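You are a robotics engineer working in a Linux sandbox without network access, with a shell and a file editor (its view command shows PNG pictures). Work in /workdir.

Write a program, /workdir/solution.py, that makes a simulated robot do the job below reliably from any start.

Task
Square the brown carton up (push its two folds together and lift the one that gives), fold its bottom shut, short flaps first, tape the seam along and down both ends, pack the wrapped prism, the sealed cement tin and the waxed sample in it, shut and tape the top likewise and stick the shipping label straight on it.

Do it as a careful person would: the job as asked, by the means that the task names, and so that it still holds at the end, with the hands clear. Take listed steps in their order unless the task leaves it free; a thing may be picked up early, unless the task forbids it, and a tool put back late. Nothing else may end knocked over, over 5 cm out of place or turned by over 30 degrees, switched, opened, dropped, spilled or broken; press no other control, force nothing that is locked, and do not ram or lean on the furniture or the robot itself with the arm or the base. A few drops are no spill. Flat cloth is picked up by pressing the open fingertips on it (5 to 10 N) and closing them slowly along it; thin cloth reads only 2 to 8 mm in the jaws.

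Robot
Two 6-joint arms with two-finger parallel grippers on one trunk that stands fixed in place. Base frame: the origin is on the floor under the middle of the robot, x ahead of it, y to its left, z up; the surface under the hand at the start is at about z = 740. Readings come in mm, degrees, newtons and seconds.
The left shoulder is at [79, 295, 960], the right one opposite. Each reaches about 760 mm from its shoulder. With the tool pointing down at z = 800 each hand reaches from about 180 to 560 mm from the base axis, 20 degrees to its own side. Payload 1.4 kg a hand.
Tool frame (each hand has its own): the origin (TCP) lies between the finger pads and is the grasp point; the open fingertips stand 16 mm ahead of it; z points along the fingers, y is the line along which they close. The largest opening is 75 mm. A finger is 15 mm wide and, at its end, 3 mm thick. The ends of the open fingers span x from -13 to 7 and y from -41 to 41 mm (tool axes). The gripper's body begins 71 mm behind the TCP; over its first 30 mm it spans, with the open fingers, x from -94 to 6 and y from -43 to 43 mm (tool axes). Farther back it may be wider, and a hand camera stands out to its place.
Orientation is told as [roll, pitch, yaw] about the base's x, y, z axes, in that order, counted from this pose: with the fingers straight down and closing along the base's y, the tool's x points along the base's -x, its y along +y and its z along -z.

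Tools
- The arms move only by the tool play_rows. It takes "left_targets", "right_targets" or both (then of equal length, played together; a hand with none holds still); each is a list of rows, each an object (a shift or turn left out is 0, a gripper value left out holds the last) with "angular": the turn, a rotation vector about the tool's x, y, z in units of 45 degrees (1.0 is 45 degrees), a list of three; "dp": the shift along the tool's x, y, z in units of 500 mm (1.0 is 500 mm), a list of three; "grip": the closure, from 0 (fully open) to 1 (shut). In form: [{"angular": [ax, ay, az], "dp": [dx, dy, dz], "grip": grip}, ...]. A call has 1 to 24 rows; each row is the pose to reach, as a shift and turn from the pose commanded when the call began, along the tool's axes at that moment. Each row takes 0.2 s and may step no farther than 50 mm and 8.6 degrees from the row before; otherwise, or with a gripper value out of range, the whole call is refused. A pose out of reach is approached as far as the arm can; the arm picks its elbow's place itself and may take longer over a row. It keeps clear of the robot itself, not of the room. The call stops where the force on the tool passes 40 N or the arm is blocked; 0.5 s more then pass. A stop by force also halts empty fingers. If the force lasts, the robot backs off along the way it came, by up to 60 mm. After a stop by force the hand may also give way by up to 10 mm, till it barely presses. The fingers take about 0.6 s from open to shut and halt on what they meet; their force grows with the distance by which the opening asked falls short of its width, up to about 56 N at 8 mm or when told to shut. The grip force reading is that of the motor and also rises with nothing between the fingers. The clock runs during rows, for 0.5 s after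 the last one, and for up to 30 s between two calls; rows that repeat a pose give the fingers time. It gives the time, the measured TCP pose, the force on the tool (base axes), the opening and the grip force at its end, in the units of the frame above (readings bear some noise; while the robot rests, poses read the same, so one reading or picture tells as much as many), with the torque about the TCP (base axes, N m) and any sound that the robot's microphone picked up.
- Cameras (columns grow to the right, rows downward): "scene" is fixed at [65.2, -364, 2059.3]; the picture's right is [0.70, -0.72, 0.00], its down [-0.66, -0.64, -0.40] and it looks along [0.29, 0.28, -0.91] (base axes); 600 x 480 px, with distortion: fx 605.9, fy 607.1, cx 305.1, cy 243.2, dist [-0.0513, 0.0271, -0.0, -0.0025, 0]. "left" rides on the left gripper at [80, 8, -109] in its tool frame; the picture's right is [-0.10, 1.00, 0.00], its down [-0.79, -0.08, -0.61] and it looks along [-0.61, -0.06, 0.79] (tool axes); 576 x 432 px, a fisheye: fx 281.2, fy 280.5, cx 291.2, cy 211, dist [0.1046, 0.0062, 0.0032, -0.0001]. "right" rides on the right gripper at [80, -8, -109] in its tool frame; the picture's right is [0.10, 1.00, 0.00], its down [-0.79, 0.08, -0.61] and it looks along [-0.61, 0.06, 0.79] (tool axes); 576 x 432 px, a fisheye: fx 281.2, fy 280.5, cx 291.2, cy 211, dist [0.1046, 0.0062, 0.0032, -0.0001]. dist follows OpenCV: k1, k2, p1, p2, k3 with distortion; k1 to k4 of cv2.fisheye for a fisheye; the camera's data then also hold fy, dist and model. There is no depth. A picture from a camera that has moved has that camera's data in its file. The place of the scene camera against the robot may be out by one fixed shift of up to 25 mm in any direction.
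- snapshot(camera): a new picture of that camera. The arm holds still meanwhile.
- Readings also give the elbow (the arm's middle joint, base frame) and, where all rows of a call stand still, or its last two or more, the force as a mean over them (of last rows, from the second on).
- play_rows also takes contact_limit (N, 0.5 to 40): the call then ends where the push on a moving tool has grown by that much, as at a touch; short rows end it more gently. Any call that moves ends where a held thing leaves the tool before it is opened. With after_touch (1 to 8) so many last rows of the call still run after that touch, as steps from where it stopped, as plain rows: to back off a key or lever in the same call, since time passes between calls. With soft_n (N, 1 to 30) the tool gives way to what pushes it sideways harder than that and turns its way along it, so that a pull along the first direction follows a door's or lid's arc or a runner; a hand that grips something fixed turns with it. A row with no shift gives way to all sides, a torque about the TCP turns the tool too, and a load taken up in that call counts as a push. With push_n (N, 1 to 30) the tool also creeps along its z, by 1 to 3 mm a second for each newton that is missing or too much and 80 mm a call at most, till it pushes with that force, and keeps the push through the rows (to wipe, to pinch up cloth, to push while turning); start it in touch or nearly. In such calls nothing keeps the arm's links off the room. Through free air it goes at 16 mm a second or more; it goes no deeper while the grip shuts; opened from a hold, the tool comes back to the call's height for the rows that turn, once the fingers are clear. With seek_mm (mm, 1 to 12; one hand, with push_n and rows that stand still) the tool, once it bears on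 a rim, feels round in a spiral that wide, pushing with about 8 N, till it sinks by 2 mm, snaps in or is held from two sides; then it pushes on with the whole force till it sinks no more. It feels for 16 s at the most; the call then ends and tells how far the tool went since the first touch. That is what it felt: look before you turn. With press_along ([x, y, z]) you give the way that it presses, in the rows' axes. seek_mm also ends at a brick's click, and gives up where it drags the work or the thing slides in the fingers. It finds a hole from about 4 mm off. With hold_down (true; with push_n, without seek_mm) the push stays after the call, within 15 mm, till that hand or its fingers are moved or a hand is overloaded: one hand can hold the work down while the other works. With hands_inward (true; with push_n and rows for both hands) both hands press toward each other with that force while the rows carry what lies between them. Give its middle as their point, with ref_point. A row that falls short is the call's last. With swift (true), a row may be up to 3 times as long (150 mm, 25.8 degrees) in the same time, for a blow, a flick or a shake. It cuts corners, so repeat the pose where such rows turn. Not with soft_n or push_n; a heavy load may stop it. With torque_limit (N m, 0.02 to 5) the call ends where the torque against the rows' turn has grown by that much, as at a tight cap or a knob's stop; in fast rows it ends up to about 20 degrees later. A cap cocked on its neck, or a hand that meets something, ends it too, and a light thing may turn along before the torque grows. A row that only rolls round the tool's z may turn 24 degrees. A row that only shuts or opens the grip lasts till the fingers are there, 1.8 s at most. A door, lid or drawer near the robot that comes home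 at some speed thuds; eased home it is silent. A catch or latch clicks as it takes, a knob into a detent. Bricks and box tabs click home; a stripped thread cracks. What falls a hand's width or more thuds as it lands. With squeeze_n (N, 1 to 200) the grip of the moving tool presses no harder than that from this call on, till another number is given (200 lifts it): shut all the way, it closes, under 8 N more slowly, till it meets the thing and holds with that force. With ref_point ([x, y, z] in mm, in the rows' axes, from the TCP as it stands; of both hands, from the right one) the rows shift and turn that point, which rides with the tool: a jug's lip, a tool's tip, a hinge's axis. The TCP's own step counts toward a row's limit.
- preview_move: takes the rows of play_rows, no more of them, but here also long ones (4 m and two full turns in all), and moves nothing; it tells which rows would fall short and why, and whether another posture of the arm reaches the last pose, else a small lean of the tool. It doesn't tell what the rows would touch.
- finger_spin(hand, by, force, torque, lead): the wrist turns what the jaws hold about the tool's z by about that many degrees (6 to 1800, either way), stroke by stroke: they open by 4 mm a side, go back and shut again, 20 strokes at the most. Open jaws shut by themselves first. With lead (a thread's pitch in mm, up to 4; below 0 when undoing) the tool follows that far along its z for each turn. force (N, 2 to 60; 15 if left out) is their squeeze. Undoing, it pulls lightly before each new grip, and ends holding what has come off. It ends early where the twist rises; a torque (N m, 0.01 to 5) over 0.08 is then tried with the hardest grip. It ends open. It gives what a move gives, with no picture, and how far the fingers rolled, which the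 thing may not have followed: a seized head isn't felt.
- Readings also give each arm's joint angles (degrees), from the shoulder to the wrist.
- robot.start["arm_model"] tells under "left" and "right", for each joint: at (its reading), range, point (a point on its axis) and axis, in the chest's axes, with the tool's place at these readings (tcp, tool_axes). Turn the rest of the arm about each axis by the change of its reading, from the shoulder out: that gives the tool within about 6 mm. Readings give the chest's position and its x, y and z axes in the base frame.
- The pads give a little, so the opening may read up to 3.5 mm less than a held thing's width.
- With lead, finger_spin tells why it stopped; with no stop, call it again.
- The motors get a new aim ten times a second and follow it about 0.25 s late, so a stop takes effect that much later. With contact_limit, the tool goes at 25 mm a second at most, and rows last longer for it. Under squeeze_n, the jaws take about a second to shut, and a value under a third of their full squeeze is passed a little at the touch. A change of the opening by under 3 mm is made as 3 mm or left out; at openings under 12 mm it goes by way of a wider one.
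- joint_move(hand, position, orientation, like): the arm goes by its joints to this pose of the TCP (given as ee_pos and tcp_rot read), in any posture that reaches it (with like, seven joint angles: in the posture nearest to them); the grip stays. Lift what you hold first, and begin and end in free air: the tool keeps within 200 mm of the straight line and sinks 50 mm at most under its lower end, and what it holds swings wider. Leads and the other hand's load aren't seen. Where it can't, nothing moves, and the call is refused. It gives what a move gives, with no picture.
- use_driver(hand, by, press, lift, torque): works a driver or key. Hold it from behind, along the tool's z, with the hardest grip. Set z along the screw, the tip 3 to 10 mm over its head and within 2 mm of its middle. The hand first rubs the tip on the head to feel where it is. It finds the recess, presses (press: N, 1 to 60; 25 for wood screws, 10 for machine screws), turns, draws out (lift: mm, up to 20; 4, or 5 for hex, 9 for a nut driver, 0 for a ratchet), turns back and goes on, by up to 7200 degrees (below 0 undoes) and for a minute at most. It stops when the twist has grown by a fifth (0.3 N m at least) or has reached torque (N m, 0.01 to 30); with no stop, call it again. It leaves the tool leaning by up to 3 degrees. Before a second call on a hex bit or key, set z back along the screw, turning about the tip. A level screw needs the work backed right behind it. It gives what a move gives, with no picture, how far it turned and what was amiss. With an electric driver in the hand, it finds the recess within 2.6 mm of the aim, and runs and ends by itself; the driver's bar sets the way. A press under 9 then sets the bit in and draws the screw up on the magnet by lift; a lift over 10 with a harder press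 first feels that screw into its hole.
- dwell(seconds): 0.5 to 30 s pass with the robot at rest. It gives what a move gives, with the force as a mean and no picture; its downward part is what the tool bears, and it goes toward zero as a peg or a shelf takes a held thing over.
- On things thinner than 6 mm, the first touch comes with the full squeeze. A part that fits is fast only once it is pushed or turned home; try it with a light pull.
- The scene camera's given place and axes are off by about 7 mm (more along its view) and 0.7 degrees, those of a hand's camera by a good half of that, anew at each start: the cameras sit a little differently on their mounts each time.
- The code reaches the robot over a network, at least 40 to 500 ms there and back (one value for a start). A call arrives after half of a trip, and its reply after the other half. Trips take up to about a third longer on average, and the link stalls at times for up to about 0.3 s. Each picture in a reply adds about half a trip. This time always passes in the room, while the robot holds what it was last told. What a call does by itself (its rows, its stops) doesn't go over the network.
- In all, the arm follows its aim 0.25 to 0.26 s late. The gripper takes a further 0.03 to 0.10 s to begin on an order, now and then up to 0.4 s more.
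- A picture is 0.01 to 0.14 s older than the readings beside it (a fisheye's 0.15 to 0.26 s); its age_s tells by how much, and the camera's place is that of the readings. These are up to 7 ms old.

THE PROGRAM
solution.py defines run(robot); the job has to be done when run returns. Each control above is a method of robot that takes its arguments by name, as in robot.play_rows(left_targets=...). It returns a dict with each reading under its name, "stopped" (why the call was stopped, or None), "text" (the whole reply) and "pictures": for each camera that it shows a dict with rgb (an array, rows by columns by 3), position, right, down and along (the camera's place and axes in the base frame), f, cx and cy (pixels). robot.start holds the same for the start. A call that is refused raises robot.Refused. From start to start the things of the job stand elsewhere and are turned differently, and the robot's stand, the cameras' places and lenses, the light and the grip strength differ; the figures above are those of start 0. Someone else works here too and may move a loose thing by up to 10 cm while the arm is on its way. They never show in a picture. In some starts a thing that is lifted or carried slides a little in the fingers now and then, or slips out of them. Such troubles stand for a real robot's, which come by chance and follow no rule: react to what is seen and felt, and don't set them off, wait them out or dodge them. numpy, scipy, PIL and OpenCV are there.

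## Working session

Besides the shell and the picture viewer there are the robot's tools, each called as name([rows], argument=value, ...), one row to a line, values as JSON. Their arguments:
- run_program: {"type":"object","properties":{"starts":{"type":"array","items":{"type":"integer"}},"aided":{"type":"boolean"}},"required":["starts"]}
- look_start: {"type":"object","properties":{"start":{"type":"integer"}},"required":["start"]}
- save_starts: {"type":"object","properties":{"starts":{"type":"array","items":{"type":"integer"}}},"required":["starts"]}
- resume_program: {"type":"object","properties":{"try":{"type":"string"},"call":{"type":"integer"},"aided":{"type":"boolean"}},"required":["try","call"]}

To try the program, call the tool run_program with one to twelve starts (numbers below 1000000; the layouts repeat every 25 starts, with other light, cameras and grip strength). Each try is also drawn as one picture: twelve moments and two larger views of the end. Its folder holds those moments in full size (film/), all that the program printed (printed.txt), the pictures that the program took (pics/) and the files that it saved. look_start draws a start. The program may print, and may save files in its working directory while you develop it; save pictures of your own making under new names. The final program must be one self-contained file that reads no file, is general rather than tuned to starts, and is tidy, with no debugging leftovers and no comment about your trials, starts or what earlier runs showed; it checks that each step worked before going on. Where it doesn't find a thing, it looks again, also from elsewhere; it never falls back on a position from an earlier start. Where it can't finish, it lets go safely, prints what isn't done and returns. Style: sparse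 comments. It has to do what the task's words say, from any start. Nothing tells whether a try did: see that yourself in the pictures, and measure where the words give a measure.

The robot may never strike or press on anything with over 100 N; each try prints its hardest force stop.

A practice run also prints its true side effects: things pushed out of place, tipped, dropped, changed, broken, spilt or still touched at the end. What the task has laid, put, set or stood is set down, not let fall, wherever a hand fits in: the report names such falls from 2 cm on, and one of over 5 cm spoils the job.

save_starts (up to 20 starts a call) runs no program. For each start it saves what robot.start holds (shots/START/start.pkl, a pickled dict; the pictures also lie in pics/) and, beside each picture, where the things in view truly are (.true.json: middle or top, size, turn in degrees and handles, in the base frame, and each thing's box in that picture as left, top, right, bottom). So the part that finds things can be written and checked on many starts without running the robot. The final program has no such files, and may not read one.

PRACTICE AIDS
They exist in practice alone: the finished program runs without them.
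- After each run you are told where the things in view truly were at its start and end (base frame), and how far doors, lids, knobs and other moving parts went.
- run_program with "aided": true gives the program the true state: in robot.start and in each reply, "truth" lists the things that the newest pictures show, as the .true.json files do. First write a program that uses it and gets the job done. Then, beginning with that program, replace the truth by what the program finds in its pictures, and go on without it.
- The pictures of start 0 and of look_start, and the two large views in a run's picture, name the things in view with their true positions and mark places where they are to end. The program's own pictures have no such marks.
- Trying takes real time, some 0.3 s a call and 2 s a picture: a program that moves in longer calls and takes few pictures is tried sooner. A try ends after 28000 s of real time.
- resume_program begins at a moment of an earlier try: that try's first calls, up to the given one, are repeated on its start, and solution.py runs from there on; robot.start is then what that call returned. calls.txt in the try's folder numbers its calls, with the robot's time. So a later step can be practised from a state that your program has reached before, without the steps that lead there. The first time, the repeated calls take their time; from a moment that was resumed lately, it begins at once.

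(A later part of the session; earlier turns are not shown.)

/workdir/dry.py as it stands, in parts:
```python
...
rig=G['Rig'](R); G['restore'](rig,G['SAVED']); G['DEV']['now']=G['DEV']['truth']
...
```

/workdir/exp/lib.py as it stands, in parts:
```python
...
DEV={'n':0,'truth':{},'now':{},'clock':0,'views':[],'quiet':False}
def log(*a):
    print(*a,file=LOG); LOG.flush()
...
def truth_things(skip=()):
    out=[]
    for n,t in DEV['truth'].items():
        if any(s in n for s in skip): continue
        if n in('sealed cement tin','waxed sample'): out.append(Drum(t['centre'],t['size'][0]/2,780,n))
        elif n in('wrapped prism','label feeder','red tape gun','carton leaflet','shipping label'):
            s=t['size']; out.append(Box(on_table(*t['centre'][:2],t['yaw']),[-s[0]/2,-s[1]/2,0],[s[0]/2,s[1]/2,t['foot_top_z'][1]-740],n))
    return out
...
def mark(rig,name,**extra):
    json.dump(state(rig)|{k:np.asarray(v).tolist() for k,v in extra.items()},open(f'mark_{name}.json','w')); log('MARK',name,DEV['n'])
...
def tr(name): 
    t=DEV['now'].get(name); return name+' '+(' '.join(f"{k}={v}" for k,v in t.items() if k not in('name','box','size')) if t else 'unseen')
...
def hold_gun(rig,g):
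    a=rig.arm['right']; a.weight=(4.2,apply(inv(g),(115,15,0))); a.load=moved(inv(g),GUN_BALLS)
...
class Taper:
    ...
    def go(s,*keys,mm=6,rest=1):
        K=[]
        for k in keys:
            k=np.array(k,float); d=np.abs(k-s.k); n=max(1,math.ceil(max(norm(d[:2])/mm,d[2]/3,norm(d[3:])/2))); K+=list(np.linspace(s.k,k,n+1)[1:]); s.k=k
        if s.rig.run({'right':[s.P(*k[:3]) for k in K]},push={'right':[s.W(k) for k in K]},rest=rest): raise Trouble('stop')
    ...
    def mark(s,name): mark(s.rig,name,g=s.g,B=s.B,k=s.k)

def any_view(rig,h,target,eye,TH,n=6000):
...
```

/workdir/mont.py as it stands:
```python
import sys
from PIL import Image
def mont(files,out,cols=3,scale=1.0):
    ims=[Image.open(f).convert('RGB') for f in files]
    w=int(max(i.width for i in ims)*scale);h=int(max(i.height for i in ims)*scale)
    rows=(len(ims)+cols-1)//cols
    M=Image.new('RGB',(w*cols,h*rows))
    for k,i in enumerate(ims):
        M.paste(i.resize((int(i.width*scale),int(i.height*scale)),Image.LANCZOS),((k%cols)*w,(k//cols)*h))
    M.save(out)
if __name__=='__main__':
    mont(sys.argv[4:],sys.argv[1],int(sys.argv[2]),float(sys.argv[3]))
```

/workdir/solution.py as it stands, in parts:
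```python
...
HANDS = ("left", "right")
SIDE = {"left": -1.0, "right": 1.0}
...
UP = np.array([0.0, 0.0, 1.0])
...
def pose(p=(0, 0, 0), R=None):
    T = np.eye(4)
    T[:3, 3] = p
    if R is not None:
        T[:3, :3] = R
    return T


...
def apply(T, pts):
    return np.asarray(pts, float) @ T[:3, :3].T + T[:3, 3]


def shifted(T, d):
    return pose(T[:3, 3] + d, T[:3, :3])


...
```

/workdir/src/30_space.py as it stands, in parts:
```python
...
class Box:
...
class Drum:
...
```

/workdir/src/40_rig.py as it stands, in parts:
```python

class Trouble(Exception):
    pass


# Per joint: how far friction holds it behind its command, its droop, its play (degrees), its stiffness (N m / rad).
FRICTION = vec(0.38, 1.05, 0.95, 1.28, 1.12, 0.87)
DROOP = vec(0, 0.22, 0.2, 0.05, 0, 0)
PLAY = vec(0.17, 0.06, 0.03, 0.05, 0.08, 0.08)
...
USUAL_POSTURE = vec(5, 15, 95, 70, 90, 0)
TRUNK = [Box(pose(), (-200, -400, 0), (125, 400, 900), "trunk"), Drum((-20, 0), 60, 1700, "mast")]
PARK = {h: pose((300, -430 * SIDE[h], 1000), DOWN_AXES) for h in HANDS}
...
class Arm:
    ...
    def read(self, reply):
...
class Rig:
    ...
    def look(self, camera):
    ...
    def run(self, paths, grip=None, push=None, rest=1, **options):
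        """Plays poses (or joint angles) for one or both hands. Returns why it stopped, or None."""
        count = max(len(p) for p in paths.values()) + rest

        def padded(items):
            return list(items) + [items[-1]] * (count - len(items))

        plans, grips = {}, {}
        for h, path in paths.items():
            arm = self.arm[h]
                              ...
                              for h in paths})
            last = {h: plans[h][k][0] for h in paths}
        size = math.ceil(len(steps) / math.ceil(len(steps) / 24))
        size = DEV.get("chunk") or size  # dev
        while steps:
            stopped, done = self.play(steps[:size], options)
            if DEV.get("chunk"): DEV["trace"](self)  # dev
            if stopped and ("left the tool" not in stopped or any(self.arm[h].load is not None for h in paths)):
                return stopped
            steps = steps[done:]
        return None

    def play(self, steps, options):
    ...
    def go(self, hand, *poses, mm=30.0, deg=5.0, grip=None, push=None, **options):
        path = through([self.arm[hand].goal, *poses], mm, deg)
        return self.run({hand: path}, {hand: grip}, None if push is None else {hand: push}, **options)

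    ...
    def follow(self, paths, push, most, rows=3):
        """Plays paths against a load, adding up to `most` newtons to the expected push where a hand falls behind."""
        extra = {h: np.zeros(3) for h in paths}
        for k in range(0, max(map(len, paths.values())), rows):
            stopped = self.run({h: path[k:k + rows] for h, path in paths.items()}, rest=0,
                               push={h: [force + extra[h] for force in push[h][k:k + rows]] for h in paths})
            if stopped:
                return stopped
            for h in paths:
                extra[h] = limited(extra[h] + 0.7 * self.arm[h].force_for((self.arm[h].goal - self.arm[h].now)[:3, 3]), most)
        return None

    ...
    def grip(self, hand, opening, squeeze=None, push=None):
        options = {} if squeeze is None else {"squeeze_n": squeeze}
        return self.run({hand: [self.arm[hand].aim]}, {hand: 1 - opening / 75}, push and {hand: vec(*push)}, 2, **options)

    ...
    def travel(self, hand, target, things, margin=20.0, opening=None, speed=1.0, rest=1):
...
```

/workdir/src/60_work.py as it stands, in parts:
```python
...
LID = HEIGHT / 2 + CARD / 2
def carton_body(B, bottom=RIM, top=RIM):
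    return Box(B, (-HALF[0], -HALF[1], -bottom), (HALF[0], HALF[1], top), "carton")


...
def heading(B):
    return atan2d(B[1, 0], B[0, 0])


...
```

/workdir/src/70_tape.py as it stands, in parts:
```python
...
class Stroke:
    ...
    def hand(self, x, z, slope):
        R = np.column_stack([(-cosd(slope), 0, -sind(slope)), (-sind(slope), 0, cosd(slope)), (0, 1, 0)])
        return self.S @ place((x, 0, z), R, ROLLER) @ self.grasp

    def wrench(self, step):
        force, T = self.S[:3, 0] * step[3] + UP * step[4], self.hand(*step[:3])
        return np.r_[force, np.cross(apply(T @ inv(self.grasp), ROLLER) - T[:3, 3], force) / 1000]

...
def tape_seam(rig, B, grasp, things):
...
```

```bash
cd /workdir && cat src/70_tape.py exp/lib.py exp/e28.py mk.sh py.sh show.sh dry.py
```

```text
# The tape gun's frame: its origin in the handle, x toward the roller, z up as it lies.
ROLLER = vec(236, -35, 0)
ROLLER_RADIUS = 12.0
GUN_BALLS = np.array([(x, 0, 0, 19) for x in (-50, -20, 10, 40, 65)]
                     + [(128 + 30 * cosd(t), 26 + 30 * sind(t), 0, 33) for t in range(0, 360, 45)]
                     + [(x, y, z, 15) for x, y in ((236, -35), (215, -20), (190, -15)) for z in (-15, 15)], float)
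END = HALF[0] + ROLLER_RADIUS
TAIL = 60.0


class Stroke:
    """The gun's way over the seam. A step is the roller's x and z, the gun's slope, and its push along x and z."""

    def __init__(self, rig, B, grasp):
        self.rig, self.arm, self.grasp = rig, rig.arm["right"], grasp
        self.S = B @ pose((0, 0, LID), rz(180))
        self.step = vec(-END - 30, -TAIL, 92, 0, 0)

    def hand(self, x, z, slope):
        R = np.column_stack([(-cosd(slope), 0, -sind(slope)), (-sind(slope), 0, cosd(slope)), (0, 1, 0)])
        return self.S @ place((x, 0, z), R, ROLLER) @ self.grasp

    def wrench(self, step):
        force, T = self.S[:3, 0] * step[3] + UP * step[4], self.hand(*step[:3])
        return np.r_[force, np.cross(apply(T @ inv(self.grasp), ROLLER) - T[:3, 3], force) / 1000]

    def roller(self):
        return apply(inv(self.S) @ self.arm.now @ inv(self.grasp), ROLLER)

    def learn(self, off):
        """Takes note that the roller truly lies so far from where it is reckoned."""
        self.grasp = pose(-(self.grasp @ inv(self.arm.now) @ self.S)[:3, :3] @ off) @ self.grasp

    def go(self, *keys, mm=7.0, rest=1):
        steps = []
        for key in map(np.array, keys):
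            d = key - self.step
            steps += list(np.linspace(self.step, key, 1 + max(1, math.ceil(max(norm(d[:2]) / mm, abs(d[2]) / 3, norm(d[3:]) / 2))))[1:])
            self.step = key
        if self.rig.run({"right": [self.hand(*s[:3]) for s in steps]}, push={"right": [self.wrench(s) for s in steps]}, rest=rest):
            raise Trouble("the tape gun was stopped")
        log("   gun", DEV['n'], ints(self.step), "at", ints(self.roller()), "F", ints(self.arm.force @ self.S[:3, :3]))  # dev

    def bulk(self, *keys):
        return [self.arm.bulk(self.arm.solve(self.hand(*key))[0]) for key in keys]


def steadying(rig, stroke, things):
    """Where the left hand can wait for the gun to pass, and then hold the carton down."""
    S = stroke.S
    passing, ending = stroke.bulk((-55, 12, 85), (-10, 12, 72), (35, 12, 58)), stroke.bulk((85, 12, 42), (END, -TAIL, 36), (END + 20, -TAIL, 60))
    body = [Box(S, (-HALF[0], -HALF[1], -200), (HALF[0], HALF[1], 0))]

    def options():
        for _ in range(250):
            R = leaning(rig.rng, unit(S[:3, 1] * 0.4 - UP), 30)
            x, y = rig.rng.uniform(-20, 30), rig.rng.uniform(-55, -25)
            T = tip_on(apply(S, (x, y, 0)), R, -UP)
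            wait = shifted(T, UP * 25 + S[:3, 1] * (-105 - y))
            if room(rig.arm["left"].balls(rig.arm["left"].solve(wait)[0], 0), passing) > 20:
                yield 10 * (1 + R[2, 2]) - x / 15 - y / 8, [wait, (T, body)], (wait, T, passing)
    return choose(rig, "left", options(), things + ending, 0, clear=30, least=12)


def tape_seam(rig, B, grasp, things):
    stroke, left = Stroke(rig, B, grasp), rig.arm["left"]
    closed = things + [carton_body(B, top=LID)]
    cost, (wait, hold, passing) = steadying(rig, stroke, things)
    log("steady", cost)  # dev
    pin_flaps(rig, B, things)
    trace(rig, "pin")  # dev
    rig.travel("right", stroke.hand(*stroke.step[:3]), closed, speed=0.7)
    stroke.go((-END, -TAIL, 92, 0, 0), (-END, -TAIL, 92, 6, 0), rest=3)
    stroke.learn(vec(-END - stroke.roller()[0], 0, 0))
    stroke.go((-END, -TAIL, 92, 6, 0), (-END, -8, 92, 6, 1), (-END, 2, 92, 4, 1), (-END + 6, 13, 91, 2, 0), (-102, 13, 90, 1, 0), mm=5)
    stroke.go((-94, 12, 90, 2, -4), (-85, 12, 89, 2, -7), (-55, 12, 85, 2, -7))
    trace(rig, "on"); rig.look("left")  # dev
    rig.run({"left": [left.aim] * 3}, push={"left": [-UP * 12, -UP * 6, UP * 0]})
    rig.go("left", shifted(left.goal, UP * 25 + stroke.S[:3, 0] * 20))
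    rig.travel("left", wait, closed, opening=0)
    trace(rig, "free")  # dev
    stroke.go((85, 12, 42, 2, -7))
    rig.go("left", shifted(hold, UP * 20))
    rig.go("left", hold, mm=7)
    rig.run({"left": [hold] * 4}, push={"left": [-UP * f for f in (4, 8, 13, 18)]})
    trace(rig, "held"); mark(rig, "held", g=stroke.grasp, B=B, k=stroke.step, hold=hold, wait=wait)  # dev
    finish_seam(rig, stroke, hold, wait)


def finish_seam(rig, stroke, hold, wait):
    stroke.go((102, 12, 38, 2, -6), (112, 13, 36, 0, 0), (END, 10, 36, 0, 0), (END + 2, -12, 36, 0, 0), mm=5)
    stroke.go((END, -14, 36, -6, 0))
    stroke.go((END, -TAIL, 36, -6, -1), mm=5)
    trace(rig, "down")  # dev
    stroke.go((END, -TAIL, 60, -5, 0))
    stroke.go((END, -TAIL, 60, 0, 0), (END + 30, -TAIL, 60, 0, 0))
    trace(rig, "cut")  # dev
    rig.run({"left": [hold] * 3}, push={"left": [-UP * 12, -UP * 6, UP * 0]})
    rig.go("left", shifted(hold, UP * 20), wait)


import pickle, json, time, traceback
LOG=open('log.txt','w')
np.set_printoptions(precision=1,suppress=True,linewidth=220)
DEV={'n':0,'truth':{},'now':{},'clock':0,'views':[],'quiet':False}
def log(*a):
    print(*a,file=LOG); LOG.flush()
def dev_reply(rig,name,reply):
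    DEV['n']+=1; DEV['clock']=reply.get('clock',DEV['clock']); DEV['last']=reply
    if name in('snapshot','start'):
        DEV['now']={t['name']:t for t in reply.get('truth',[]) or []}; DEV['truth'].update(DEV['now'])
def angles():
    N=DEV['now']
    return ' '.join(f"{''.join(w[0] for w in k[13:].replace('back','Kack').split()).replace('bf','b').replace('tf','t')}={t['now']:.0f}" for k,t in sorted(N.items(),key=lambda kt:kt[0].split()[-2:][::-1]) if 'now' in t)+' '+' '.join(str(v) for k,v in N.get('brown carton',{}).items() if k in('centre','yaw','tilt'))
def dev_view(rig,view):
    view.n=DEV['n']; view.truth=DEV['now']; DEV['views'].append(view)
    if not DEV['quiet']: log(DEV['n'],'snap',view.camera,angles())
def dev_reach(arm,path):
    sp=[(arm.solve(p)[1],k) for k,p in enumerate(path) if np.ndim(p)==2]
    if sp and min(sp)[0]<0: log('!! spare',arm.hand,round(min(sp)[0],1),arm.solve(path[min(sp)[1]])[0])
def dev_moved(rig,hands,r):
    extra=[l for l in r['text'].split('\n') if l and not l.startswith(('stops so','left_','right_','clock','chest','left joints','right joints'))]
    if DEV['quiet'] and not extra: return
    if DEV['quiet'] and all(l.startswith('heard') for l in extra): return print(extra[0],end=' ',file=LOG)
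    def one(h):
        a=rig.arm[h]
        return f"{h[0]} {a.now[:3,3].round()} e{a.now[:3,3]-a.goal[:3,3]}/{gap(a.now,a.goal)[1]:.1f} F{a.force.round()} o{a.opening:.1f} g{r[h+'_finger_force']:.0f}"
    log(DEV['n'],f"t{r['clock']:.0f}",' | '.join(' '.join(one(h).replace('. ',' ').replace('.]',']').split()) for h in hands),extra or '')
def truth_flat():
    tr=DEV['truth']; a,b=np.array(tr['brown carton']['centre']),np.array(tr['brown carton back wall']['pivot'])
    return pose([a[0],a[1],740],rz(atan2d(b[1]-a[1],b[0]-a[0])))
def truth_things(skip=()):
    out=[]
    for n,t in DEV['truth'].items():
        if any(s in n for s in skip): continue
        if n in('sealed cement tin','waxed sample'): out.append(Drum(t['centre'],t['size'][0]/2,780,n))
        elif n in('wrapped prism','label feeder','red tape gun','carton leaflet','shipping label'):
            s=t['size']; out.append(Box(on_table(*t['centre'][:2],t['yaw']),[-s[0]/2,-s[1]/2,0],[s[0]/2,s[1]/2,t['foot_top_z'][1]-740],n))
    return out
def check(rig,h,T,op,things):
    a=rig.arm[h]; q,sp=a.solve(T); B=a.balls(q,op)
    return round(sp),{t.name[:9]:round(room(B,[t])) for t in things if room(B,[t])<25}
def save_views():
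    for v in DEV['views']: v.__dict__.pop('warm',None)
    pickle.dump([v.__dict__ for v in DEV['views']],open('views.pkl','wb'))
def state(rig):
    return {h:dict(error=a.error.round(3).tolist(),command=a.command.round(3).tolist(),aim=a.aim.round(3).tolist(),lean=a.lean.round(2).tolist(),sure=a.sure) for h,a in rig.arm.items()}|{'scene':rig.scene_error.round(5).tolist(),'truth':DEV['truth'],'n':DEV['n']}
def mark(rig,name,**extra):
    json.dump(state(rig)|{k:np.asarray(v).tolist() for k,v in extra.items()},open(f'mark_{name}.json','w')); log('MARK',name,DEV['n'])
def restore(rig,S):
    for h,a in rig.arm.items():
        a.set_error(np.array(S[h]['error'])); a.command,a.aim,a.lean=[np.array(S[h][k]) for k in('command','aim','lean')]; a.sure=S[h]['sure']; a.aim=np.clip(a.aim,JOINT_LOW,JOINT_HIGH)
    rig.scene_error=np.array(S['scene']); DEV['truth']={**S['truth'],**DEV['truth']}; DEV['n']=S['n']
def run(robot):
    rig=Rig(robot); dev_reply(rig,'start',robot.start); DEV['n']=0
    if 'SAVED' in globals(): restore(rig,SAVED)
    try: main(rig)
    except Exception: log(traceback.format_exc()[-900:])
    save_views()
def aided_calibrate(rig):
    TH=truth_things()
    for h in HANDS: rig.resync(h)
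    rig.go_both(PARK['left'],PARK['right'],mm=40)
    V=[rig.look('scene')]; C=truth_flat(); TH=truth_things()+[Box(pose(),(0,-900,0),(900,900,790))]
    DEV['quiet']=True
    for h in HANDS:
        for q in survey_postures(rig,h,apply(C,[75,0,10]),TH):
            rig.travel(h,q,TH,rest=2); V.append(rig.look(h))
        rig.travel(h,PARK[h],TH)
    DEV['quiet']=False
    C,res=adjust(rig,V,C,(.3,.3,.05)); log('res',res,[a.error for a in rig.arm.values()])
    return C
def lowest(h,T,op): 
    B=moved(T,hand_balls(h,op)); return (B[:,2]-B[:,3]).min()
def torques(rig,h):
    a=rig.arm[h]; t=-jacobian(h,a.q).T@np.r_[a.force,a.moment]; log('    ',h,'lead',a.command-a.q,'tau',t)
def peek(rig,h,target,off,TH,slack=60):
    q=viewing_posture(rig,h,target,np.asarray(target)+off,TH,slack)
    if q is None: log('no view',off); return
    rig.travel(h,q,TH,rest=2); return rig.look(h)
ROLLER=vec(236,-35,0)
def gunpose(S,x,z,psi):
    R=np.column_stack([(-cosd(psi),0,-sind(psi)),(-sind(psi),0,cosd(psi)),(0,1,0)])
    return S@place((x,0,z),R,ROLLER)
def grasp(x,tilt,rev,z=0): return pose((x,0,z),ry(-tilt)@axes(-UP,x=(1 if rev else -1,0,0)))
def truth_gun():
    t=DEV['truth']['red tape gun']; return pose(t['handles'][0],rz(t['yaw']))
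def tr(name): 
    t=DEV['now'].get(name); return name+' '+(' '.join(f"{k}={v}" for k,v in t.items() if k not in('name','box','size')) if t else 'unseen')
GUN_BALLS=np.array([(x,0,0,19) for x in(-50,-20,10,40,65)]+[(128+30*cosd(t),26+30*sind(t),0,33) for t in range(0,360,45)]+[(x,y,z,15) for x,y in((236,-35),(215,-20),(190,-15)) for z in(-15,15)],float)
def hold_gun(rig,g):
    a=rig.arm['right']; a.weight=(4.2,apply(inv(g),(115,15,0))); a.load=moved(inv(g),GUN_BALLS)
def truth_box(say=0):
    N=DEV['now']; th=90
    for k in('left','right','back'):
        if f'brown carton {k} wall' in N: th=N[f'brown carton {k} wall']['now']; th=180-th if k=='back' else th
    c=75*cosd(th); W={'front':vec(-c,76.75*sind(th),0),'back':vec(c,-76.75*sind(th),0),'left':vec(-111.75,0,0),'right':vec(111.75,0,0)}; P=[];Q=[]
    for k,w in W.items():
        n='brown carton' if k=='front' else f'brown carton {k} wall'
        if n in N: P.append(w); Q.append(N[n]['centre'])
        for e,s in(('top',1),('bottom',-1)):
            n=f'brown carton {k} {e} flap'
            if n in N: P.append(w+UP*s*(50 if k in('front','back') else 46.5)); Q.append(N[n]['pivot'])
    if len(P)<3: return None
    P,Q=np.array(P),np.array(Q); R=Rotation.align_vectors(Q-Q.mean(0),P-P.mean(0))[0].as_matrix(); B=place(Q.mean(0),R,P.mean(0))
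    return f"box {B[:3,3]} yaw {heading(B):.1f} spin {atan2d(B[2,1],B[2,2]):.1f} tip {math.degrees(math.asin(B[2,0])):.1f} th {th:.1f}" if say else B
def aided_square(rig,C):
    TH=truth_things()+[Box(C,(-110,-127,0),(260,127,13),'flat')]; u=C[:3,0]
    def tip(h,s,z,tilt,op):
        R=C[:3,:3]@ry(SIDE[h]*tilt)@axes(-UP,x=(0,-1,0))
        y=-SIDE[h]*np.sign(R[:,1]@C[:3,0])*(op/2+3)
        return place(apply(C,(s,0,z)),R,(-3,y,16))
    L=lambda s,z:tip('left',s,z,35,0); R=lambda s,z,t=30:tip('right',s,z,t,10)
    rig.travel('left',L(-118,28),TH,opening=0); rig.travel('right',R(269,30),TH,opening=10)
    rig.go_both(L(-118,0),R(269,5),mm=5)
    rig.run({'left':[L(-118,3.4)]},push={'left':-UP*20+u*5},rest=2)
    def at(h,op): 
        T=rig.arm[h].now; y=-SIDE[h]*np.sign(T[:3,1]@u)*(op/2+3); return apply(inv(C)@T,(-3,y,16))
    z=at('right',10)[2]+2
    rig.go('right',R(267,z),R(248,z),mm=4); f0=0
    for f in (6,12,18,24):
        F=np.linspace(f0,f,3); zz=z+15 if f0 else z; f0=f
        rig.run({'right':[R(250,zz)]*3,'left':[L(-118,3.4)]*3},push={'right':[-u*x for x in F],'left':[-UP*20+u*(5+.6*x) for x in F]},rest=0)
        if zz==z: rig.go('right',R(250,z+15),mm=4,push=-u*f)
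        rig.look('right')
        if DEV['now']['brown carton back wall']['now']<175: break
    else: raise Trouble('shut')
    log('opened at',f)
    def arc(t): return R(99+150*cosd(t),150*sind(t)+3.5,30-t*.1)
    def force(t,f): return -unit(u*(220+150*cosd(t))+UP*150*sind(t))*f
    A=np.arange(182-DEV['now']['brown carton back wall']['now'],90,3)
    rig.run({'right':[arc(t) for t in A]},push={'right':[force(t,np.interp(t,[12,30,60,90],[14,11,8,6])) for t in A]},rest=0)
    rig.run({'right':[arc(t) for t in (91,93,95)]},push={'right':[force(90,5)-UP*f for f in(3,7,10)]},rest=1)
    rig.run({'left':[L(-118,3.4)]*2},push={'left':[-UP*10+u*2,-UP*0]}); rig.go('left',L(-150,60),shifted(L(-270,170),vec(-70,0,0)),mm=25)
    A=np.arange(99,147.1,3); rig.run({'right':[arc(t) for t in A]},push={'right':[-u*np.interp(t,[100,140],[3,0])-UP*np.interp(t,[100,120,140],[11,7,5]) for t in A]},rest=2); rig.look('right'); log(truth_box(1))
    A=np.arange(144,87,-4); rig.run({'right':[arc(t) for t in A]},push={'right':[-UP*np.interp(t,[100,140],[0,4]) for t in A]},rest=2)
    rig.go('right',shifted(arc(85),u*40+UP*40)); rig.look('scene'); log(truth_box(1))
def aided_push(rig,d):
    B=truth_box(); TH=truth_things(); u=B[:3,0]; h='left'
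    R=axes(u*.55-UP,x=-u); P=lambda s:tip_on(apply(B,(-HALF[0]-6+s,55,0)),R,u,75)
    best=choose(rig,h,[(0,[(f(-10),[carton_body(B)]),f(d)],f) for t in(.5,.7,1) for sg in(-1,1) for y in(55,35) for f in[lambda s,t=t,sg=sg,y=y:tip_on(apply(B,(-HALF[0]-6+s,y,0)),axes(u*t-UP,x=u*sg),u,75)]],TH,75)
    log('push',best[0]); P=best[1]
    rig.travel(h,P(-10),TH+[carton_body(B)],opening=75); rig.go(h,P(d),mm=10); rig.go(h,shifted(P(d-30),UP*40)); rig.look('scene'); log(truth_box(1))
def ints(v): return ' '.join(str(int(round(x))) for x in v)
def flaps(end='bottom'): return ' '.join(str(round(DEV['now'][n]['now'])) if n in DEV['now'] else '-' for k in('right','left','front','back') for n in[f'brown carton {k} {end} flap'])
def trace(rig,name=''):
    rig.look('scene'); B=truth_box()
    if B is None: return log(name,'unseen')
    log(name,DEV['n'],ints(B[:3,3]),truth_box(1).split(']')[1].replace('spin','sp'),'|',' , '.join(ints(apply(inv(B)@rig.arm[h].now,TIP))+' F '+ints(rig.arm[h].force) for h in HANDS),'|',flaps(DEV.get('end','bottom')))
DEV['trace']=trace
def aided_turn_gun(rig,xy,yaw):
    h='right'; TH=truth_things(); G=truth_gun(); G2=pose((*xy,G[2,3]),rz(yaw))
    N=choose(rig,h,[(t/3,[shifted(G@g,UP*60),G@g,blend(G,G2,.5)@g,G2@g,shifted(G2@g,UP*60)],g) for t in(0,15,30,40) for g in[grasp(18-t*.5,t,0,-4)]],[],60)[1]
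    rig.travel(h,shifted(G@N,UP*60),TH,opening=60); rig.go(h,G@N,mm=12); rig.grip(h,0)
    rig.go(h,shifted(G2@N,UP*2),mm=10,deg=4); rig.grip(h,60); rig.go(h,shifted(G2@N,UP*60)); rig.look(h)
def park(rig,TH):
    for h in HANDS: rig.travel(h,PARK[h],TH,opening=75)
class Taper:
    def __init__(s,rig):
        s.rig=rig; s.a=rig.arm['right']; s.g=np.array(SAVED['g']); s.B=np.array(SAVED['B']); hold_gun(rig,s.g); s.S=s.B@pose((0,0,LID),rz(180)); s.k=np.array(SAVED.get('k',(-155,-50,95,0,0)),float)
    def P(s,x,z,psi): return gunpose(s.S,x,z,psi)@s.g
    def W(s,k):
        F=s.S[:3,0]*k[3]+UP*k[4]; T=s.P(*k[:3]); return np.r_[F,np.cross(apply(T@inv(s.g),ROLLER)-T[:3,3],F)/1000]
    def go(s,*keys,mm=6,rest=1):
        K=[]
        for k in keys:
            k=np.array(k,float); d=np.abs(k-s.k); n=max(1,math.ceil(max(norm(d[:2])/mm,d[2]/3,norm(d[3:])/2))); K+=list(np.linspace(s.k,k,n+1)[1:]); s.k=k
        if s.rig.run({'right':[s.P(*k[:3]) for k in K]},push={'right':[s.W(k) for k in K]},rest=rest): raise Trouble('stop')
    def where(s,name,cams=('left','scene')):
        N={}
        for c in cams: s.rig.look(c); N.update(DEV['now'])
        G=inv(s.S)@s.a.now@inv(s.g); t=N.get('red tape gun',{})
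        log(name,DEV['n'],'roller',ints(apply(G,ROLLER)),'psi',round(atan2d(-G[2,0],-G[0,0])),'F',ints(s.a.force@s.S[:3,:3]),'hdl',ints(G[:3,3]),'true',[ints(apply(inv(s.S),p)) for p in t.get('handles',[])],cams and truth_box(1),flaps(),[tr(k) for k in N if 'tape' in k and 'gun' not in k])
    def mark(s,name): mark(s.rig,name,g=s.g,B=s.B,k=s.k)

def any_view(rig,h,target,eye,TH,n=6000):
    a=rig.arm[h]; out=[]; TH=TH+TRUNK+[TABLE_TOP,rig.other(h).bulk()]
    for k in range(n):
        e=np.asarray(eye)+rig.rng.normal(0,110,3); R=axes(np.asarray(target)-e,x=(-1,0,-1))@rz(rig.rng.uniform(-180,180))@rx(rig.rng.normal(0,12))@axes((rig.rng.uniform(-.3,.1),0,.93),x=(1,0,0)).T
        q,sp=a.solve(place(e,R,CAMERA_AT[h]))
        if sp>4: out.append((norm(e-eye),k,q))
    for c,_,q in sorted(out):
        if rig.unfolded(h,q) and room(a.balls(q,75),TH)>30: log('view',round(c),q); return q
def main(rig):
    DEV['quiet']=True; rig.look('scene'); B=upright(truth_box()); TH=truth_things()
    rig.go_both(*[shifted(rig.arm[h].goal,UP*70) for h in HANDS])
    goal=pose((480,-60,B[2,3]),rz(-30))
    crease_long(rig,B,goal,TH,84,5); mark(rig,'long'); B=goal if 'DRY' in DEV else upright(truth_box())
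    h='right'; a=rig.arm[h]; G=truth_gun(); g=grasp(55,0,1,-8)
    rig.travel(h,shifted(G@g,UP*70),TH+[carton_body(B)],opening=50); rig.go(h,G@g,mm=10); rig.grip(h,0); log(a.opening)
    hold_gun(rig,g); rig.go(h,shifted(a.goal,UP*100),mm=12); TH=truth_things(('gun',)); mark(rig,'gun',g=g,B=B,G=G)
    tape_seam(rig,B,g,TH); mark(rig,'taped',g=g,B=B,G=G)
#!/bin/bash
# mk.sh experiment.py [mark.json] -> solution.py (dev build)
cd /workdir
cat src/[1-8]*.py exp/lib.py > solution.py
[ -n "$2" ] && python3 -c "import json,sys;print('SAVED='+repr(json.load(open('$2'))))" >> solution.py
cat $1 >> solution.py; python3 -m py_compile solution.py
#!/bin/bash
cd /workdir; PYTHONPATH=$PYTHONPATH:/workdir OMP_NUM_THREADS=1 OPENBLAS_NUM_THREADS=1 python3 "$@"
#!/bin/bash
# show.sh [cols] [scale] : montage of the latest run's pictures + log
R=$(ls -d /workdir/runs/* | sort -V | tail -1); echo $R
cut -c1-${W:-230} $R/log.txt | tail -${N:-60}
F=$(ls $R/pics/*.png | grep -v /000_ | grep "${G:-png}" | tail -${K:-12})
[ -n "$F" ] && python3 /workdir/mont.py /workdir/v/a.png ${1:-4} ${2:-0.7} $F
"""dry.py: runs solution.py (dev build with SAVED) on ideal kinematics, no physics"""
import sys,os,pickle,time
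os.makedirs('/tmp/dry',exist_ok=True); os.chdir('/tmp/dry')
G={}; exec(compile(open('/workdir/solution.py').read(),'/workdir/solution.py','exec'),G); np=G['np']
class R:
    dwell=lambda **k:{'text':''}; Refused=RuntimeError; start=pickle.load(open('/workdir/shots/20/start.pkl','rb'))
def play(self,steps,options):
    for h in steps[0]:
        a=self.arm[h]; a.command,a.aim,a.lean=steps[-1][h][:3]; a.q=a.aim.copy()
        if steps[-1][h][3] is not None: a.opening=75*(1-steps[-1][h][3])
    return None,len(steps)
G['Rig'].play=play; G['Rig'].look=lambda s,c:None; G['log']=print; G['trace']=G['DEV']['trace']=lambda *a:None
rank=G['rank']
def loud(rig,hand,options,*a,**k):
    options=list(options); t=time.time(); b=rank(rig,hand,options,*a,**k); print('  rank',hand,len(options),[round(float(x[0]),1) for x in b[:4]],b and np.array(b[0][2]).round()[[0,-1]].tolist(),f'{time.time()-t:.1f}s'); return b
G['rank']=loud
rig=G['Rig'](R); G['restore'](rig,G['SAVED']); G['DEV']['now']=G['DEV']['truth']
for a in rig.arm.values(): a.q=a.aim.copy()
G['DEV']['DRY']=1; G['main'](rig)
```

```bash
cd /workdir && python3 - <<'E'
import re
p='src/40_rig.py'; s=open(p).read()
s=s.replace('''class Trouble(Exception):
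    pass
''','''class Trouble(Exception):
    pass


class Stopped(Trouble):
    pass
''')
s=s.replace('''TRUNK = [Box(pose(), (-200, -400, 0), (125, 400, 900), "trunk"), Drum((-20, 0), 60, 1700, "mast")]''',
'''TRUNK = [Box(pose(), (-200, -400, 0), (120, 400, 900), "trunk"), Box(pose(), (-200, -400, 790), (162, 400, 875), "beam"),
         Drum((-20, 0), 60, 1700, "mast")]''')
s=s.replace('''"""Plays poses (or joint angles) for one or both hands. Returns why it stopped, or None."""''','''"""Plays poses (or joint angles) for one or both hands."""''')
s=s.replace('''                return stopped
            steps = steps[done:]
        return None
''','''                raise Stopped(stopped)
            steps = steps[done:]
''')
s=s.replace('''            stopped = self.run({h: path[k:k + rows] for h, path in paths.items()}, rest=0,
                               push={h: [force + extra[h] for force in push[h][k:k + rows]] for h in paths})
            if stopped:
                return stopped
''','''            self.run({h: path[k:k + rows] for h, path in paths.items()}, rest=0,
                     push={h: [force + extra[h] for force in push[h][k:k + rows]] for h in paths})
''').replace('''most)
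        return None
''','''most)
''')
s=s.replace("return self.run(","self.run(")
open(p,'w').write(s)
p='src/70_tape.py'; s=open(p).read()
s=s.replace('''        if self.rig.run({"right": [self.hand(*s[:3]) for s in steps]}, push={"right": [self.wrench(s) for s in steps]}, rest=rest):
            raise Trouble("the tape gun was stopped")
''','''        self.rig.run({"right": [self.hand(*s[:3]) for s in steps]}, push={"right": [self.wrench(s) for s in steps]}, rest=rest)
''')
open(p,'w').write(s)
E
cat > exp/e30.py <<'E'
def main(rig):
    DEV['quiet']=True; g,B,G=[np.array(SAVED[k]) for k in 'gBG']; hold_gun(rig,g); TH=truth_things(('gun',))
    tape_seam(rig,B,g,TH); mark(rig,'taped',g=g,B=B,G=G)
E
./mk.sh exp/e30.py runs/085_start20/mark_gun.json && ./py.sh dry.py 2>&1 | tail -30
```

```text
  rank left 166 [16.7] [[28.0, 45.0, 48.0, 53.0, 75.0, -27.0], [37.0, 44.0, 56.0, 44.0, 80.0, -19.0]] 0.0s
steady 16.70927950017457
  rank left 9 [3.4] [[45.0, 31.0, 61.0, 48.0, 100.0, 14.0], [45.0, 31.0, 79.0, 31.0, 100.0, 14.0]] 0.0s
   gun 136 -126 -60 92 6 0 at -126 1 -60 F -1 0 -1
   gun 136 -102 13 90 1 0 at -103 1 13 F -1 0 -1
   gun 136 -55 12 85 2 -7 at -56 1 12 F -1 0 -1
   gun 136 85 12 42 2 -7 at 84 0 12 F -1 0 -1
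MARK held 136
   gun 136 128 -12 36 0 0 at 127 0 -12 F -1 0 -1
   gun 136 126 -14 36 -6 0 at 127 0 -14 F -1 0 -1
   gun 136 126 -60 36 -6 -1 at 127 0 -60 F -1 0 -1
   gun 136 126 -60 60 -5 0 at 126 0 -60 F -1 0 -1
   gun 136 156 -60 60 0 0 at 154 0 -60 F -1 0 -1
MARK taped 136
```

resume_program(try="085_start20", call=136, aided=true)

```text
start 20: the program ran to its end; ended at 357 s after 31 calls; force stops 0; side effects: ship gun is still touched; picture: runs/087_start20/film.png
truly, at the start (base frame, mm): brown carton middle [463.0, -23.0, 742.0], turned -74.0 degrees; wrapped prism middle [385.0, 274.0, 760.0], turned -79.0 degrees; brown carton inside top [420.0, -35.0, 818.0], turned -74.0 degrees; sealed cement tin middle [476.0, 202.0, 760.0], turned -155.0 degrees; waxed sample middle [526.0, 292.0, 760.0], turned -165.0 degrees; shipping label middle [624.0, 200.0, 815.0], turned -95.0 degrees; brown carton left bottom flap middle [371.0, -13.0, 748.0], turned to 0.0 degrees (shut 90.0, open 0.0); brown carton front bottom flap middle [377.0, -48.0, 742.0], turned to 0.0 degrees (shut 90.0, open 0.0); brown carton left wall middle [453.0, 11.0, 748.0], turned to 2.0 degrees (shut 90.0, open 0.0); brown carton back bottom flap middle [419.0, -191.0, 751.0], turned to 0.0 degrees (shut 90.0, open 0.0); brown carton back wall middle [505.0, -167.0, 751.0], turned to 178.0 degrees (shut 90.0, open 0.0); brown carton left top flap middle [534.0, 35.0, 748.0], turned to 0.0 degrees (shut 90.0, open 0.0); brown carton front top flap middle [548.0, 2.0, 742.0], turned to 0.0 degrees (shut 90.0, open 0.0); label feeder middle [650.0, 198.0, 777.0], turned -95.0 degrees; brown carton back top flap middle [590.0, -142.0, 751.0], turned to 0.0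 degrees (shut 90.0, open 0.0)
truly, at the end (base frame, mm): brown carton middle [437.0, -131.0, 866.0], turned -31.0 degrees; wrapped prism middle [385.0, 274.0, 760.0], turned -79.0 degrees; brown carton inside top [477.0, -65.0, 911.0], turned -31.0 degrees; sealed cement tin middle [476.0, 202.0, 760.0], turned -155.0 degrees; waxed sample middle [526.0, 292.0, 760.0], turned -165.0 degrees; shipping label middle [624.0, 200.0, 815.0], turned -95.0 degrees; red tape gun middle [319.0, 32.0, 1005.0], turned -23.0 degrees; brown carton back bottom flap middle [499.0, -34.0, 917.0], turned to 90.3 degrees (shut 90.0, open 0.0); brown carton back wall middle [519.0, -1.0, 866.0], turned to 91.0 degrees (shut 90.0, open 0.0); brown carton left bottom flap middle [415.0, -28.0, 913.0], turned to 90.2 degrees (shut 90.0, open 0.0); brown carton right bottom flap middle [541.0, -104.0, 913.0], turned to 90.2 degrees (shut 90.0, open 0.0); brown carton front bottom flap middle [457.0, -98.0, 917.0], turned to 90.3 degrees (shut 90.0, open 0.0); brown carton left wall middle [382.0, -8.0, 866.0], turned to 89.0 degrees (shut 90.0, open 0.0); brown carton right wall middle [574.0, -124.0, 866.0], turned to 89.0 degrees (shut 90.0, open 0.0); brown carton left top flap middle [383.0, -8.0, 782.0], turned to 1.2 degrees (shut 90.0, open 0.0); label feeder middle [650.0, 198.0, 777.0], turned -95.0 degrees
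truly, parts that move: brown carton left bottom flap turns from 90 (shut) to 0 (open) degrees: 0 at the start, 0 to 90.3 on the way, 90.2 at the end; brown carton front bottom flap turns from 90 (shut) to 0 (open) degrees: 0 at the start, -1.5 to 90.3 on the way, 90.3 at the end; brown carton left wall turns from 90 (shut) to 0 (open) degrees: 2 at the start, 2 to 91 on the way, 89 at the end; brown carton back bottom flap turns from 90 (shut) to 0 (open) degrees: 0 at the start, -0.5 to 90.3 on the way, 90.3 at the end; brown carton back wall turns from 90 (shut) to 0 (open) degrees: 178 at the start, 88.9 to 178 on the way, 91 at the end; brown carton left top flap turns from 90 (shut) to 0 (open) degrees: 0 at the start, 0 to 1.2 on the way, 1.2 at the end; brown carton front top flap turns from 90 (shut) to 0 (open) degrees: 0 at the start, -0.3 to 0.7 on the way, -0.1 at the end; brown carton back top flap turns from 90 (shut) to 0 (open) degrees: 0 at the start, -0.2 to 4 on the way, -0.2 at the end
```

```bash
cd /workdir && ./show.sh 4 0.6
```

```text
/workdir/runs/087_start20
steady 16.70927950017457
pin 141 478 -64 866  yaw -31.2 sp 180.0 tip -0.0 th 89.0 | -39 2 -46 F -1 1 24 , 221 471 25 F 1 0 -5 | 90 90 90 90
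   gun 145 -126 -60 92 6 0 at -125 2 -63 F -7 -1 -5
heard: rip, rip    gun 146 -102 13 90 1 0 at -92 2 8 F -3 -1 -4
heard: rip, rip    gun 147 -55 12 85 2 -7 at -35 5 6 F -2 -1 4
on 148 478 -64 866  yaw -31.2 sp -180.0 tip -0.1 th 89.0 | -39 1 -44 F -2 2 22 , 67 -24 -243 F 2 0 4 | 90 90 90 90
free 153 478 -64 866  yaw -31.2 sp -180.0 tip -0.1 th 89.0 | 16 -107 -83 F -4 2 -2 , 66 -24 -243 F 4 -1 3 | 90 90 90 90
heard: rip, rip, rip, rip    gun 154 85 12 42 2 -7 at 99 -8 11 F 0 0 5
155 t338 l [509 -28 959] e[ 6.1 10.1 4.1]/1.1 F[-2 3 -1] o0.0 g41 ['the left forearm leant on something, up to 5 N']
156 t339 l [509 -32 943] e[5.8 5.8 8.1]/1.5 F[ 4 -2 2] o0.0 g41 ['the left forearm leant on something, up to 6 N']
157 t341 l [502 -27 928] e[-0.9 10.5 -6.5]/2.4 F[ 2 -1 13] o0.0 g41 ['the left forearm leant on something, up to 7 N']
held 158 478 -64 866  yaw -31.2 sp -180.0 tip -0.1 th 89.0 | 10 -39 -50 F 2 -1 13 , -207 -24 -215 F -2 -6 2 | 90 90 90 90
MARK held 158
159 t345 r [ 269 73 1047] e[ 2.5 -0.6 5.7]/0.7 F[ 1 0 -2] o22.0 g53 ['the left forearm leant on something, up to 7 N']
   gun 159 128 -12 36 0 0 at 125 -2 -7 F -1 -1 -2
heard: rip    gun 160 126 -14 36 -6 0 at 118 1 -4 F 5 0 -2
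heard: rip    gun 161 126 -60 36 -6 -1 at 118 5 -60 F 6 1 -2
down 162 478 -65 866  yaw -31.3 sp 180.0 tip -0.0 th 89.0 | 10 -39 -50 F 2 -1 16 , -250 -24 -124 F -6 2 -2 | 90 90 90 90
163 t351 r [ 320 42 1038] e[-4.7 3.8 5.1]/3.6 F[-5 2 -6] o22.0 g53 ['right hand out of reach, approached as far as the arm can: row 8 (row 8: the arm would meet the other arm; short by 6.0 mm and 1.0 degrees)', 'heard: snap']
   gun 163 126 -60 60 -5 0 at 121 -5 -51 F 6 0 -6
   gun 164 156 -60 60 0 0 at 153 -1 -59 F 0 -2 -5
cut 165 478 -65 866  yaw -31.3 sp 180.0 tip -0.0 th 89.0 | 10 -39 -50 F 1 1 16 , -219 -25 -168 F 1 2 -5 | 90 90 90 90
MARK taped 167
```

View /workdir/v/a.png

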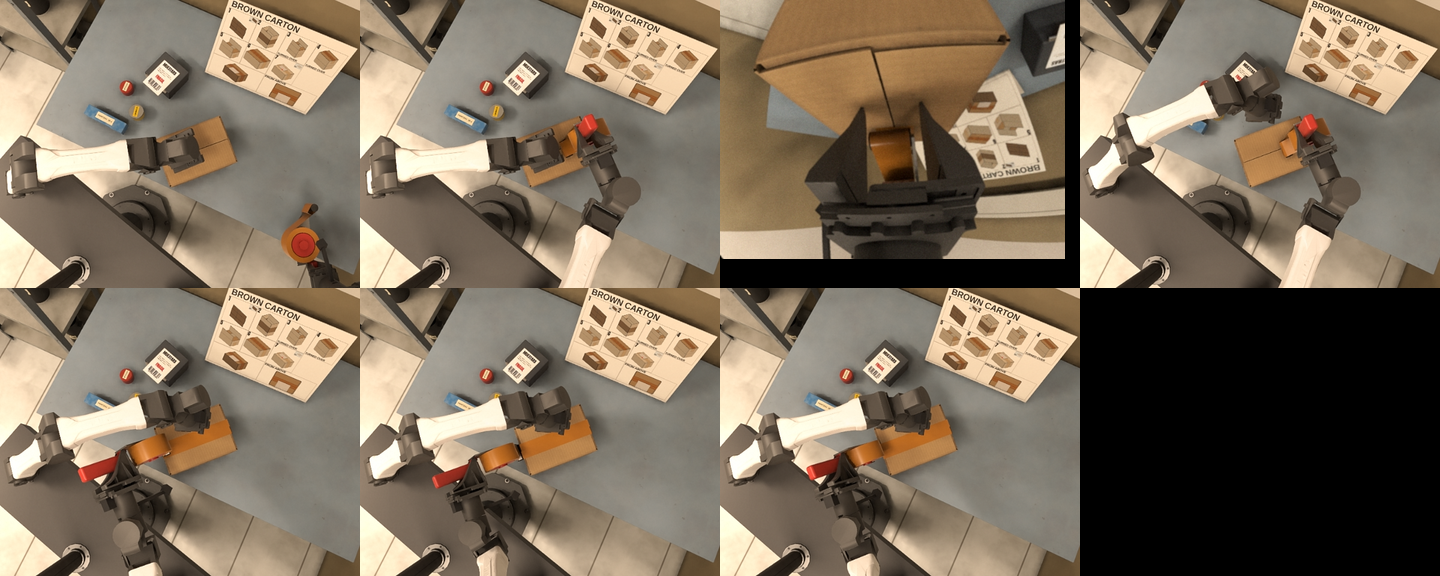

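View /workdir/runs/087_start20/film.png

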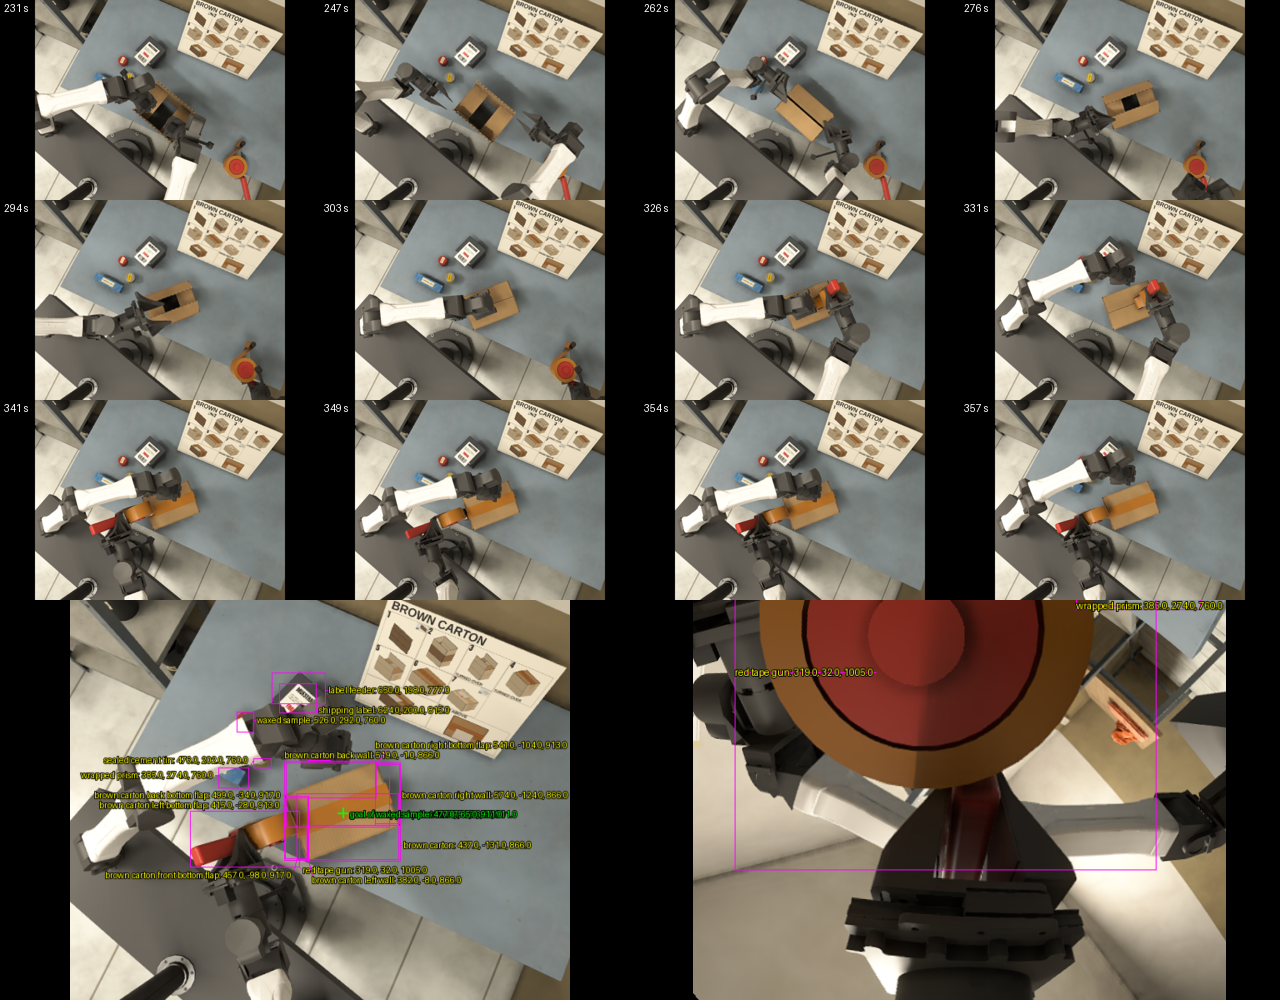

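```bash
cd /workdir && cat > exp/e31.py <<'E'
def main(rig):
    DEV['quiet']=True; g,B,G=[np.array(SAVED[k]) for k in 'gBG']; hold_gun(rig,g); TH=truth_things(('gun',))+[carton_body(B,top=LID)]
    rig.travel('left',PARK['left'],TH,opening=75)
    h='right'; rig.travel(h,shifted(G@g,UP*70),TH,speed=.7); rig.go(h,shifted(G@g,UP*2),mm=8); rig.grip(h,50); a=rig.arm[h]; a.load=a.weight=None
    rig.go(h,shifted(G@g,UP*70)); rig.look(h); log(tr('red tape gun'),G[:3,3],heading(G)); TH=truth_things()+[carton_body(B,top=LID)]
    rig.travel(h,PARK[h],TH,opening=75); mark(rig,'down',B=B)
    for h in HANDS:
        t=apply(B,(SIDE[h]*113,0,10)); q=any_view(rig,h,t,t+B[:3,0]*SIDE[h]*200+UP*120,TH,2000); rig.travel(h,q,TH); rig.look(h); rig.travel(h,PARK[h],TH)
    rig.look('scene')
E
./mk.sh exp/e31.py runs/087_start20/mark_taped.json
```

```text
(no output)
```

resume_program(try="087_start20", call=167, aided=true)

```text
start 20: the program ran to its end; ended at 408 s after 17 calls; force stops 0; side effects: none; picture: runs/088_start20/film.png
truly, at the start (base frame, mm): brown carton middle [463.0, -23.0, 742.0], turned -74.0 degrees; wrapped prism middle [385.0, 274.0, 760.0], turned -79.0 degrees; brown carton inside top [420.0, -35.0, 818.0], turned -74.0 degrees; sealed cement tin middle [476.0, 202.0, 760.0], turned -155.0 degrees; waxed sample middle [526.0, 292.0, 760.0], turned -165.0 degrees; shipping label middle [624.0, 200.0, 815.0], turned -95.0 degrees; brown carton left bottom flap middle [371.0, -13.0, 748.0], turned to 0.0 degrees (shut 90.0, open 0.0); brown carton front bottom flap middle [377.0, -48.0, 742.0], turned to 0.0 degrees (shut 90.0, open 0.0); brown carton left wall middle [453.0, 11.0, 748.0], turned to 2.0 degrees (shut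 90.0, open 0.0); brown carton back bottom flap middle [419.0, -191.0, 751.0], turned to 0.0 degrees (shut 90.0, open 0.0); brown carton back wall middle [505.0, -167.0, 751.0], turned to 178.0 degrees (shut 90.0, open 0.0); brown carton left top flap middle [534.0, 35.0, 748.0], turned to 0.0 degrees (shut 90.0, open 0.0); brown carton front top flap middle [548.0, 2.0, 742.0], turned to 0.0 degrees (shut 90.0, open 0.0); label feeder middle [650.0, 198.0, 777.0], turned -95.0 degrees; brown carton back top flap middle [590.0, -142.0, 751.0], turned to 0.0 degrees (shut 90.0, open 0.0)
truly, at the end (base frame, mm): brown carton middle [437.0, -131.0, 866.0], turned -31.0 degrees; wrapped prism middle [385.0, 274.0, 760.0], turned -79.0 degrees; brown carton inside top [477.0, -65.0, 911.0], turned -31.0 degrees; sealed cement tin middle [476.0, 202.0, 760.0], turned -155.0 degrees; waxed sample middle [526.0, 292.0, 760.0], turned -165.0 degrees; shipping label middle [624.0, 200.0, 815.0], turned -95.0 degrees; red tape gun middle [447.0, -557.0, 769.0], turned 46.0 degrees; brown carton front bottom flap middle [457.0, -98.0, 917.0], turned to 90.3 degrees (shut 90.0, open 0.0); brown carton front top flap middle [438.0, -130.0, 778.0], turned to 1.6 degrees (shut 90.0, open 0.0); brown carton right bottom flap middle [541.0, -104.0, 913.0], turned to 90.2 degrees (shut 90.0, open 0.0); brown carton left bottom flap middle [415.0, -28.0, 913.0], turned to 90.2 degrees (shut 90.0, open 0.0); brown carton right wall middle [574.0, -124.0, 866.0], turned to 89.0 degrees (shut 90.0, open 0.0); brown carton left wall middle [382.0, -8.0, 866.0], turned to 89.0 degrees (shut 90.0, open 0.0); brown carton back bottom flap middle [499.0, -34.0, 917.0], turned to 90.3 degrees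 (shut 90.0, open 0.0)
truly, parts that move: brown carton left bottom flap turns from 90 (shut) to 0 (open) degrees: 0 at the start, 0 to 90.3 on the way, 90.2 at the end; brown carton front bottom flap turns from 90 (shut) to 0 (open) degrees: 0 at the start, 0 to 90.3 on the way, 90.3 at the end; brown carton left wall turns from 90 (shut) to 0 (open) degrees: 2 at the start, 2 to 89 on the way, 89 at the end; brown carton back bottom flap turns from 90 (shut) to 0 (open) degrees: 0 at the start, 0 to 90.3 on the way, 90.3 at the end; brown carton back wall turns from 90 (shut) to 0 (open) degrees: 178 at the start, 91 to 178 on the way, 91 at the end; brown carton left top flap turns from 90 (shut) to 0 (open) degrees: 0 at the start, 0 to 1.2 on the way, 1.2 at the end; brown carton front top flap turns from 90 (shut) to 0 (open) degrees: 0 at the start, -0.1 to 1.6 on the way, 1.6 at the end; brown carton back top flap turns from 90 (shut) to 0 (open) degrees: 0 at the start, -0.2 to 0 on the way, -0.2 at the end
```

```bash
cd /workdir && ./show.sh 2 1.2
```

```text
/workdir/runs/088_start20
red tape gun centre=[447.0, -557.0, 769.0] yaw=46.0 tilt=0 foot_top_z=[740.0, 798.0] handles=[[394.0, -636.0, 769.0]] [ 389. -622.  769.] 49.00000000000001
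MARK down 176
view 11 [ 30.4 -26.7 168.6 -21.6  86.6 110.8]
view 191 [-12.8  79.3  37.2  76.   16.3  93.1]
```

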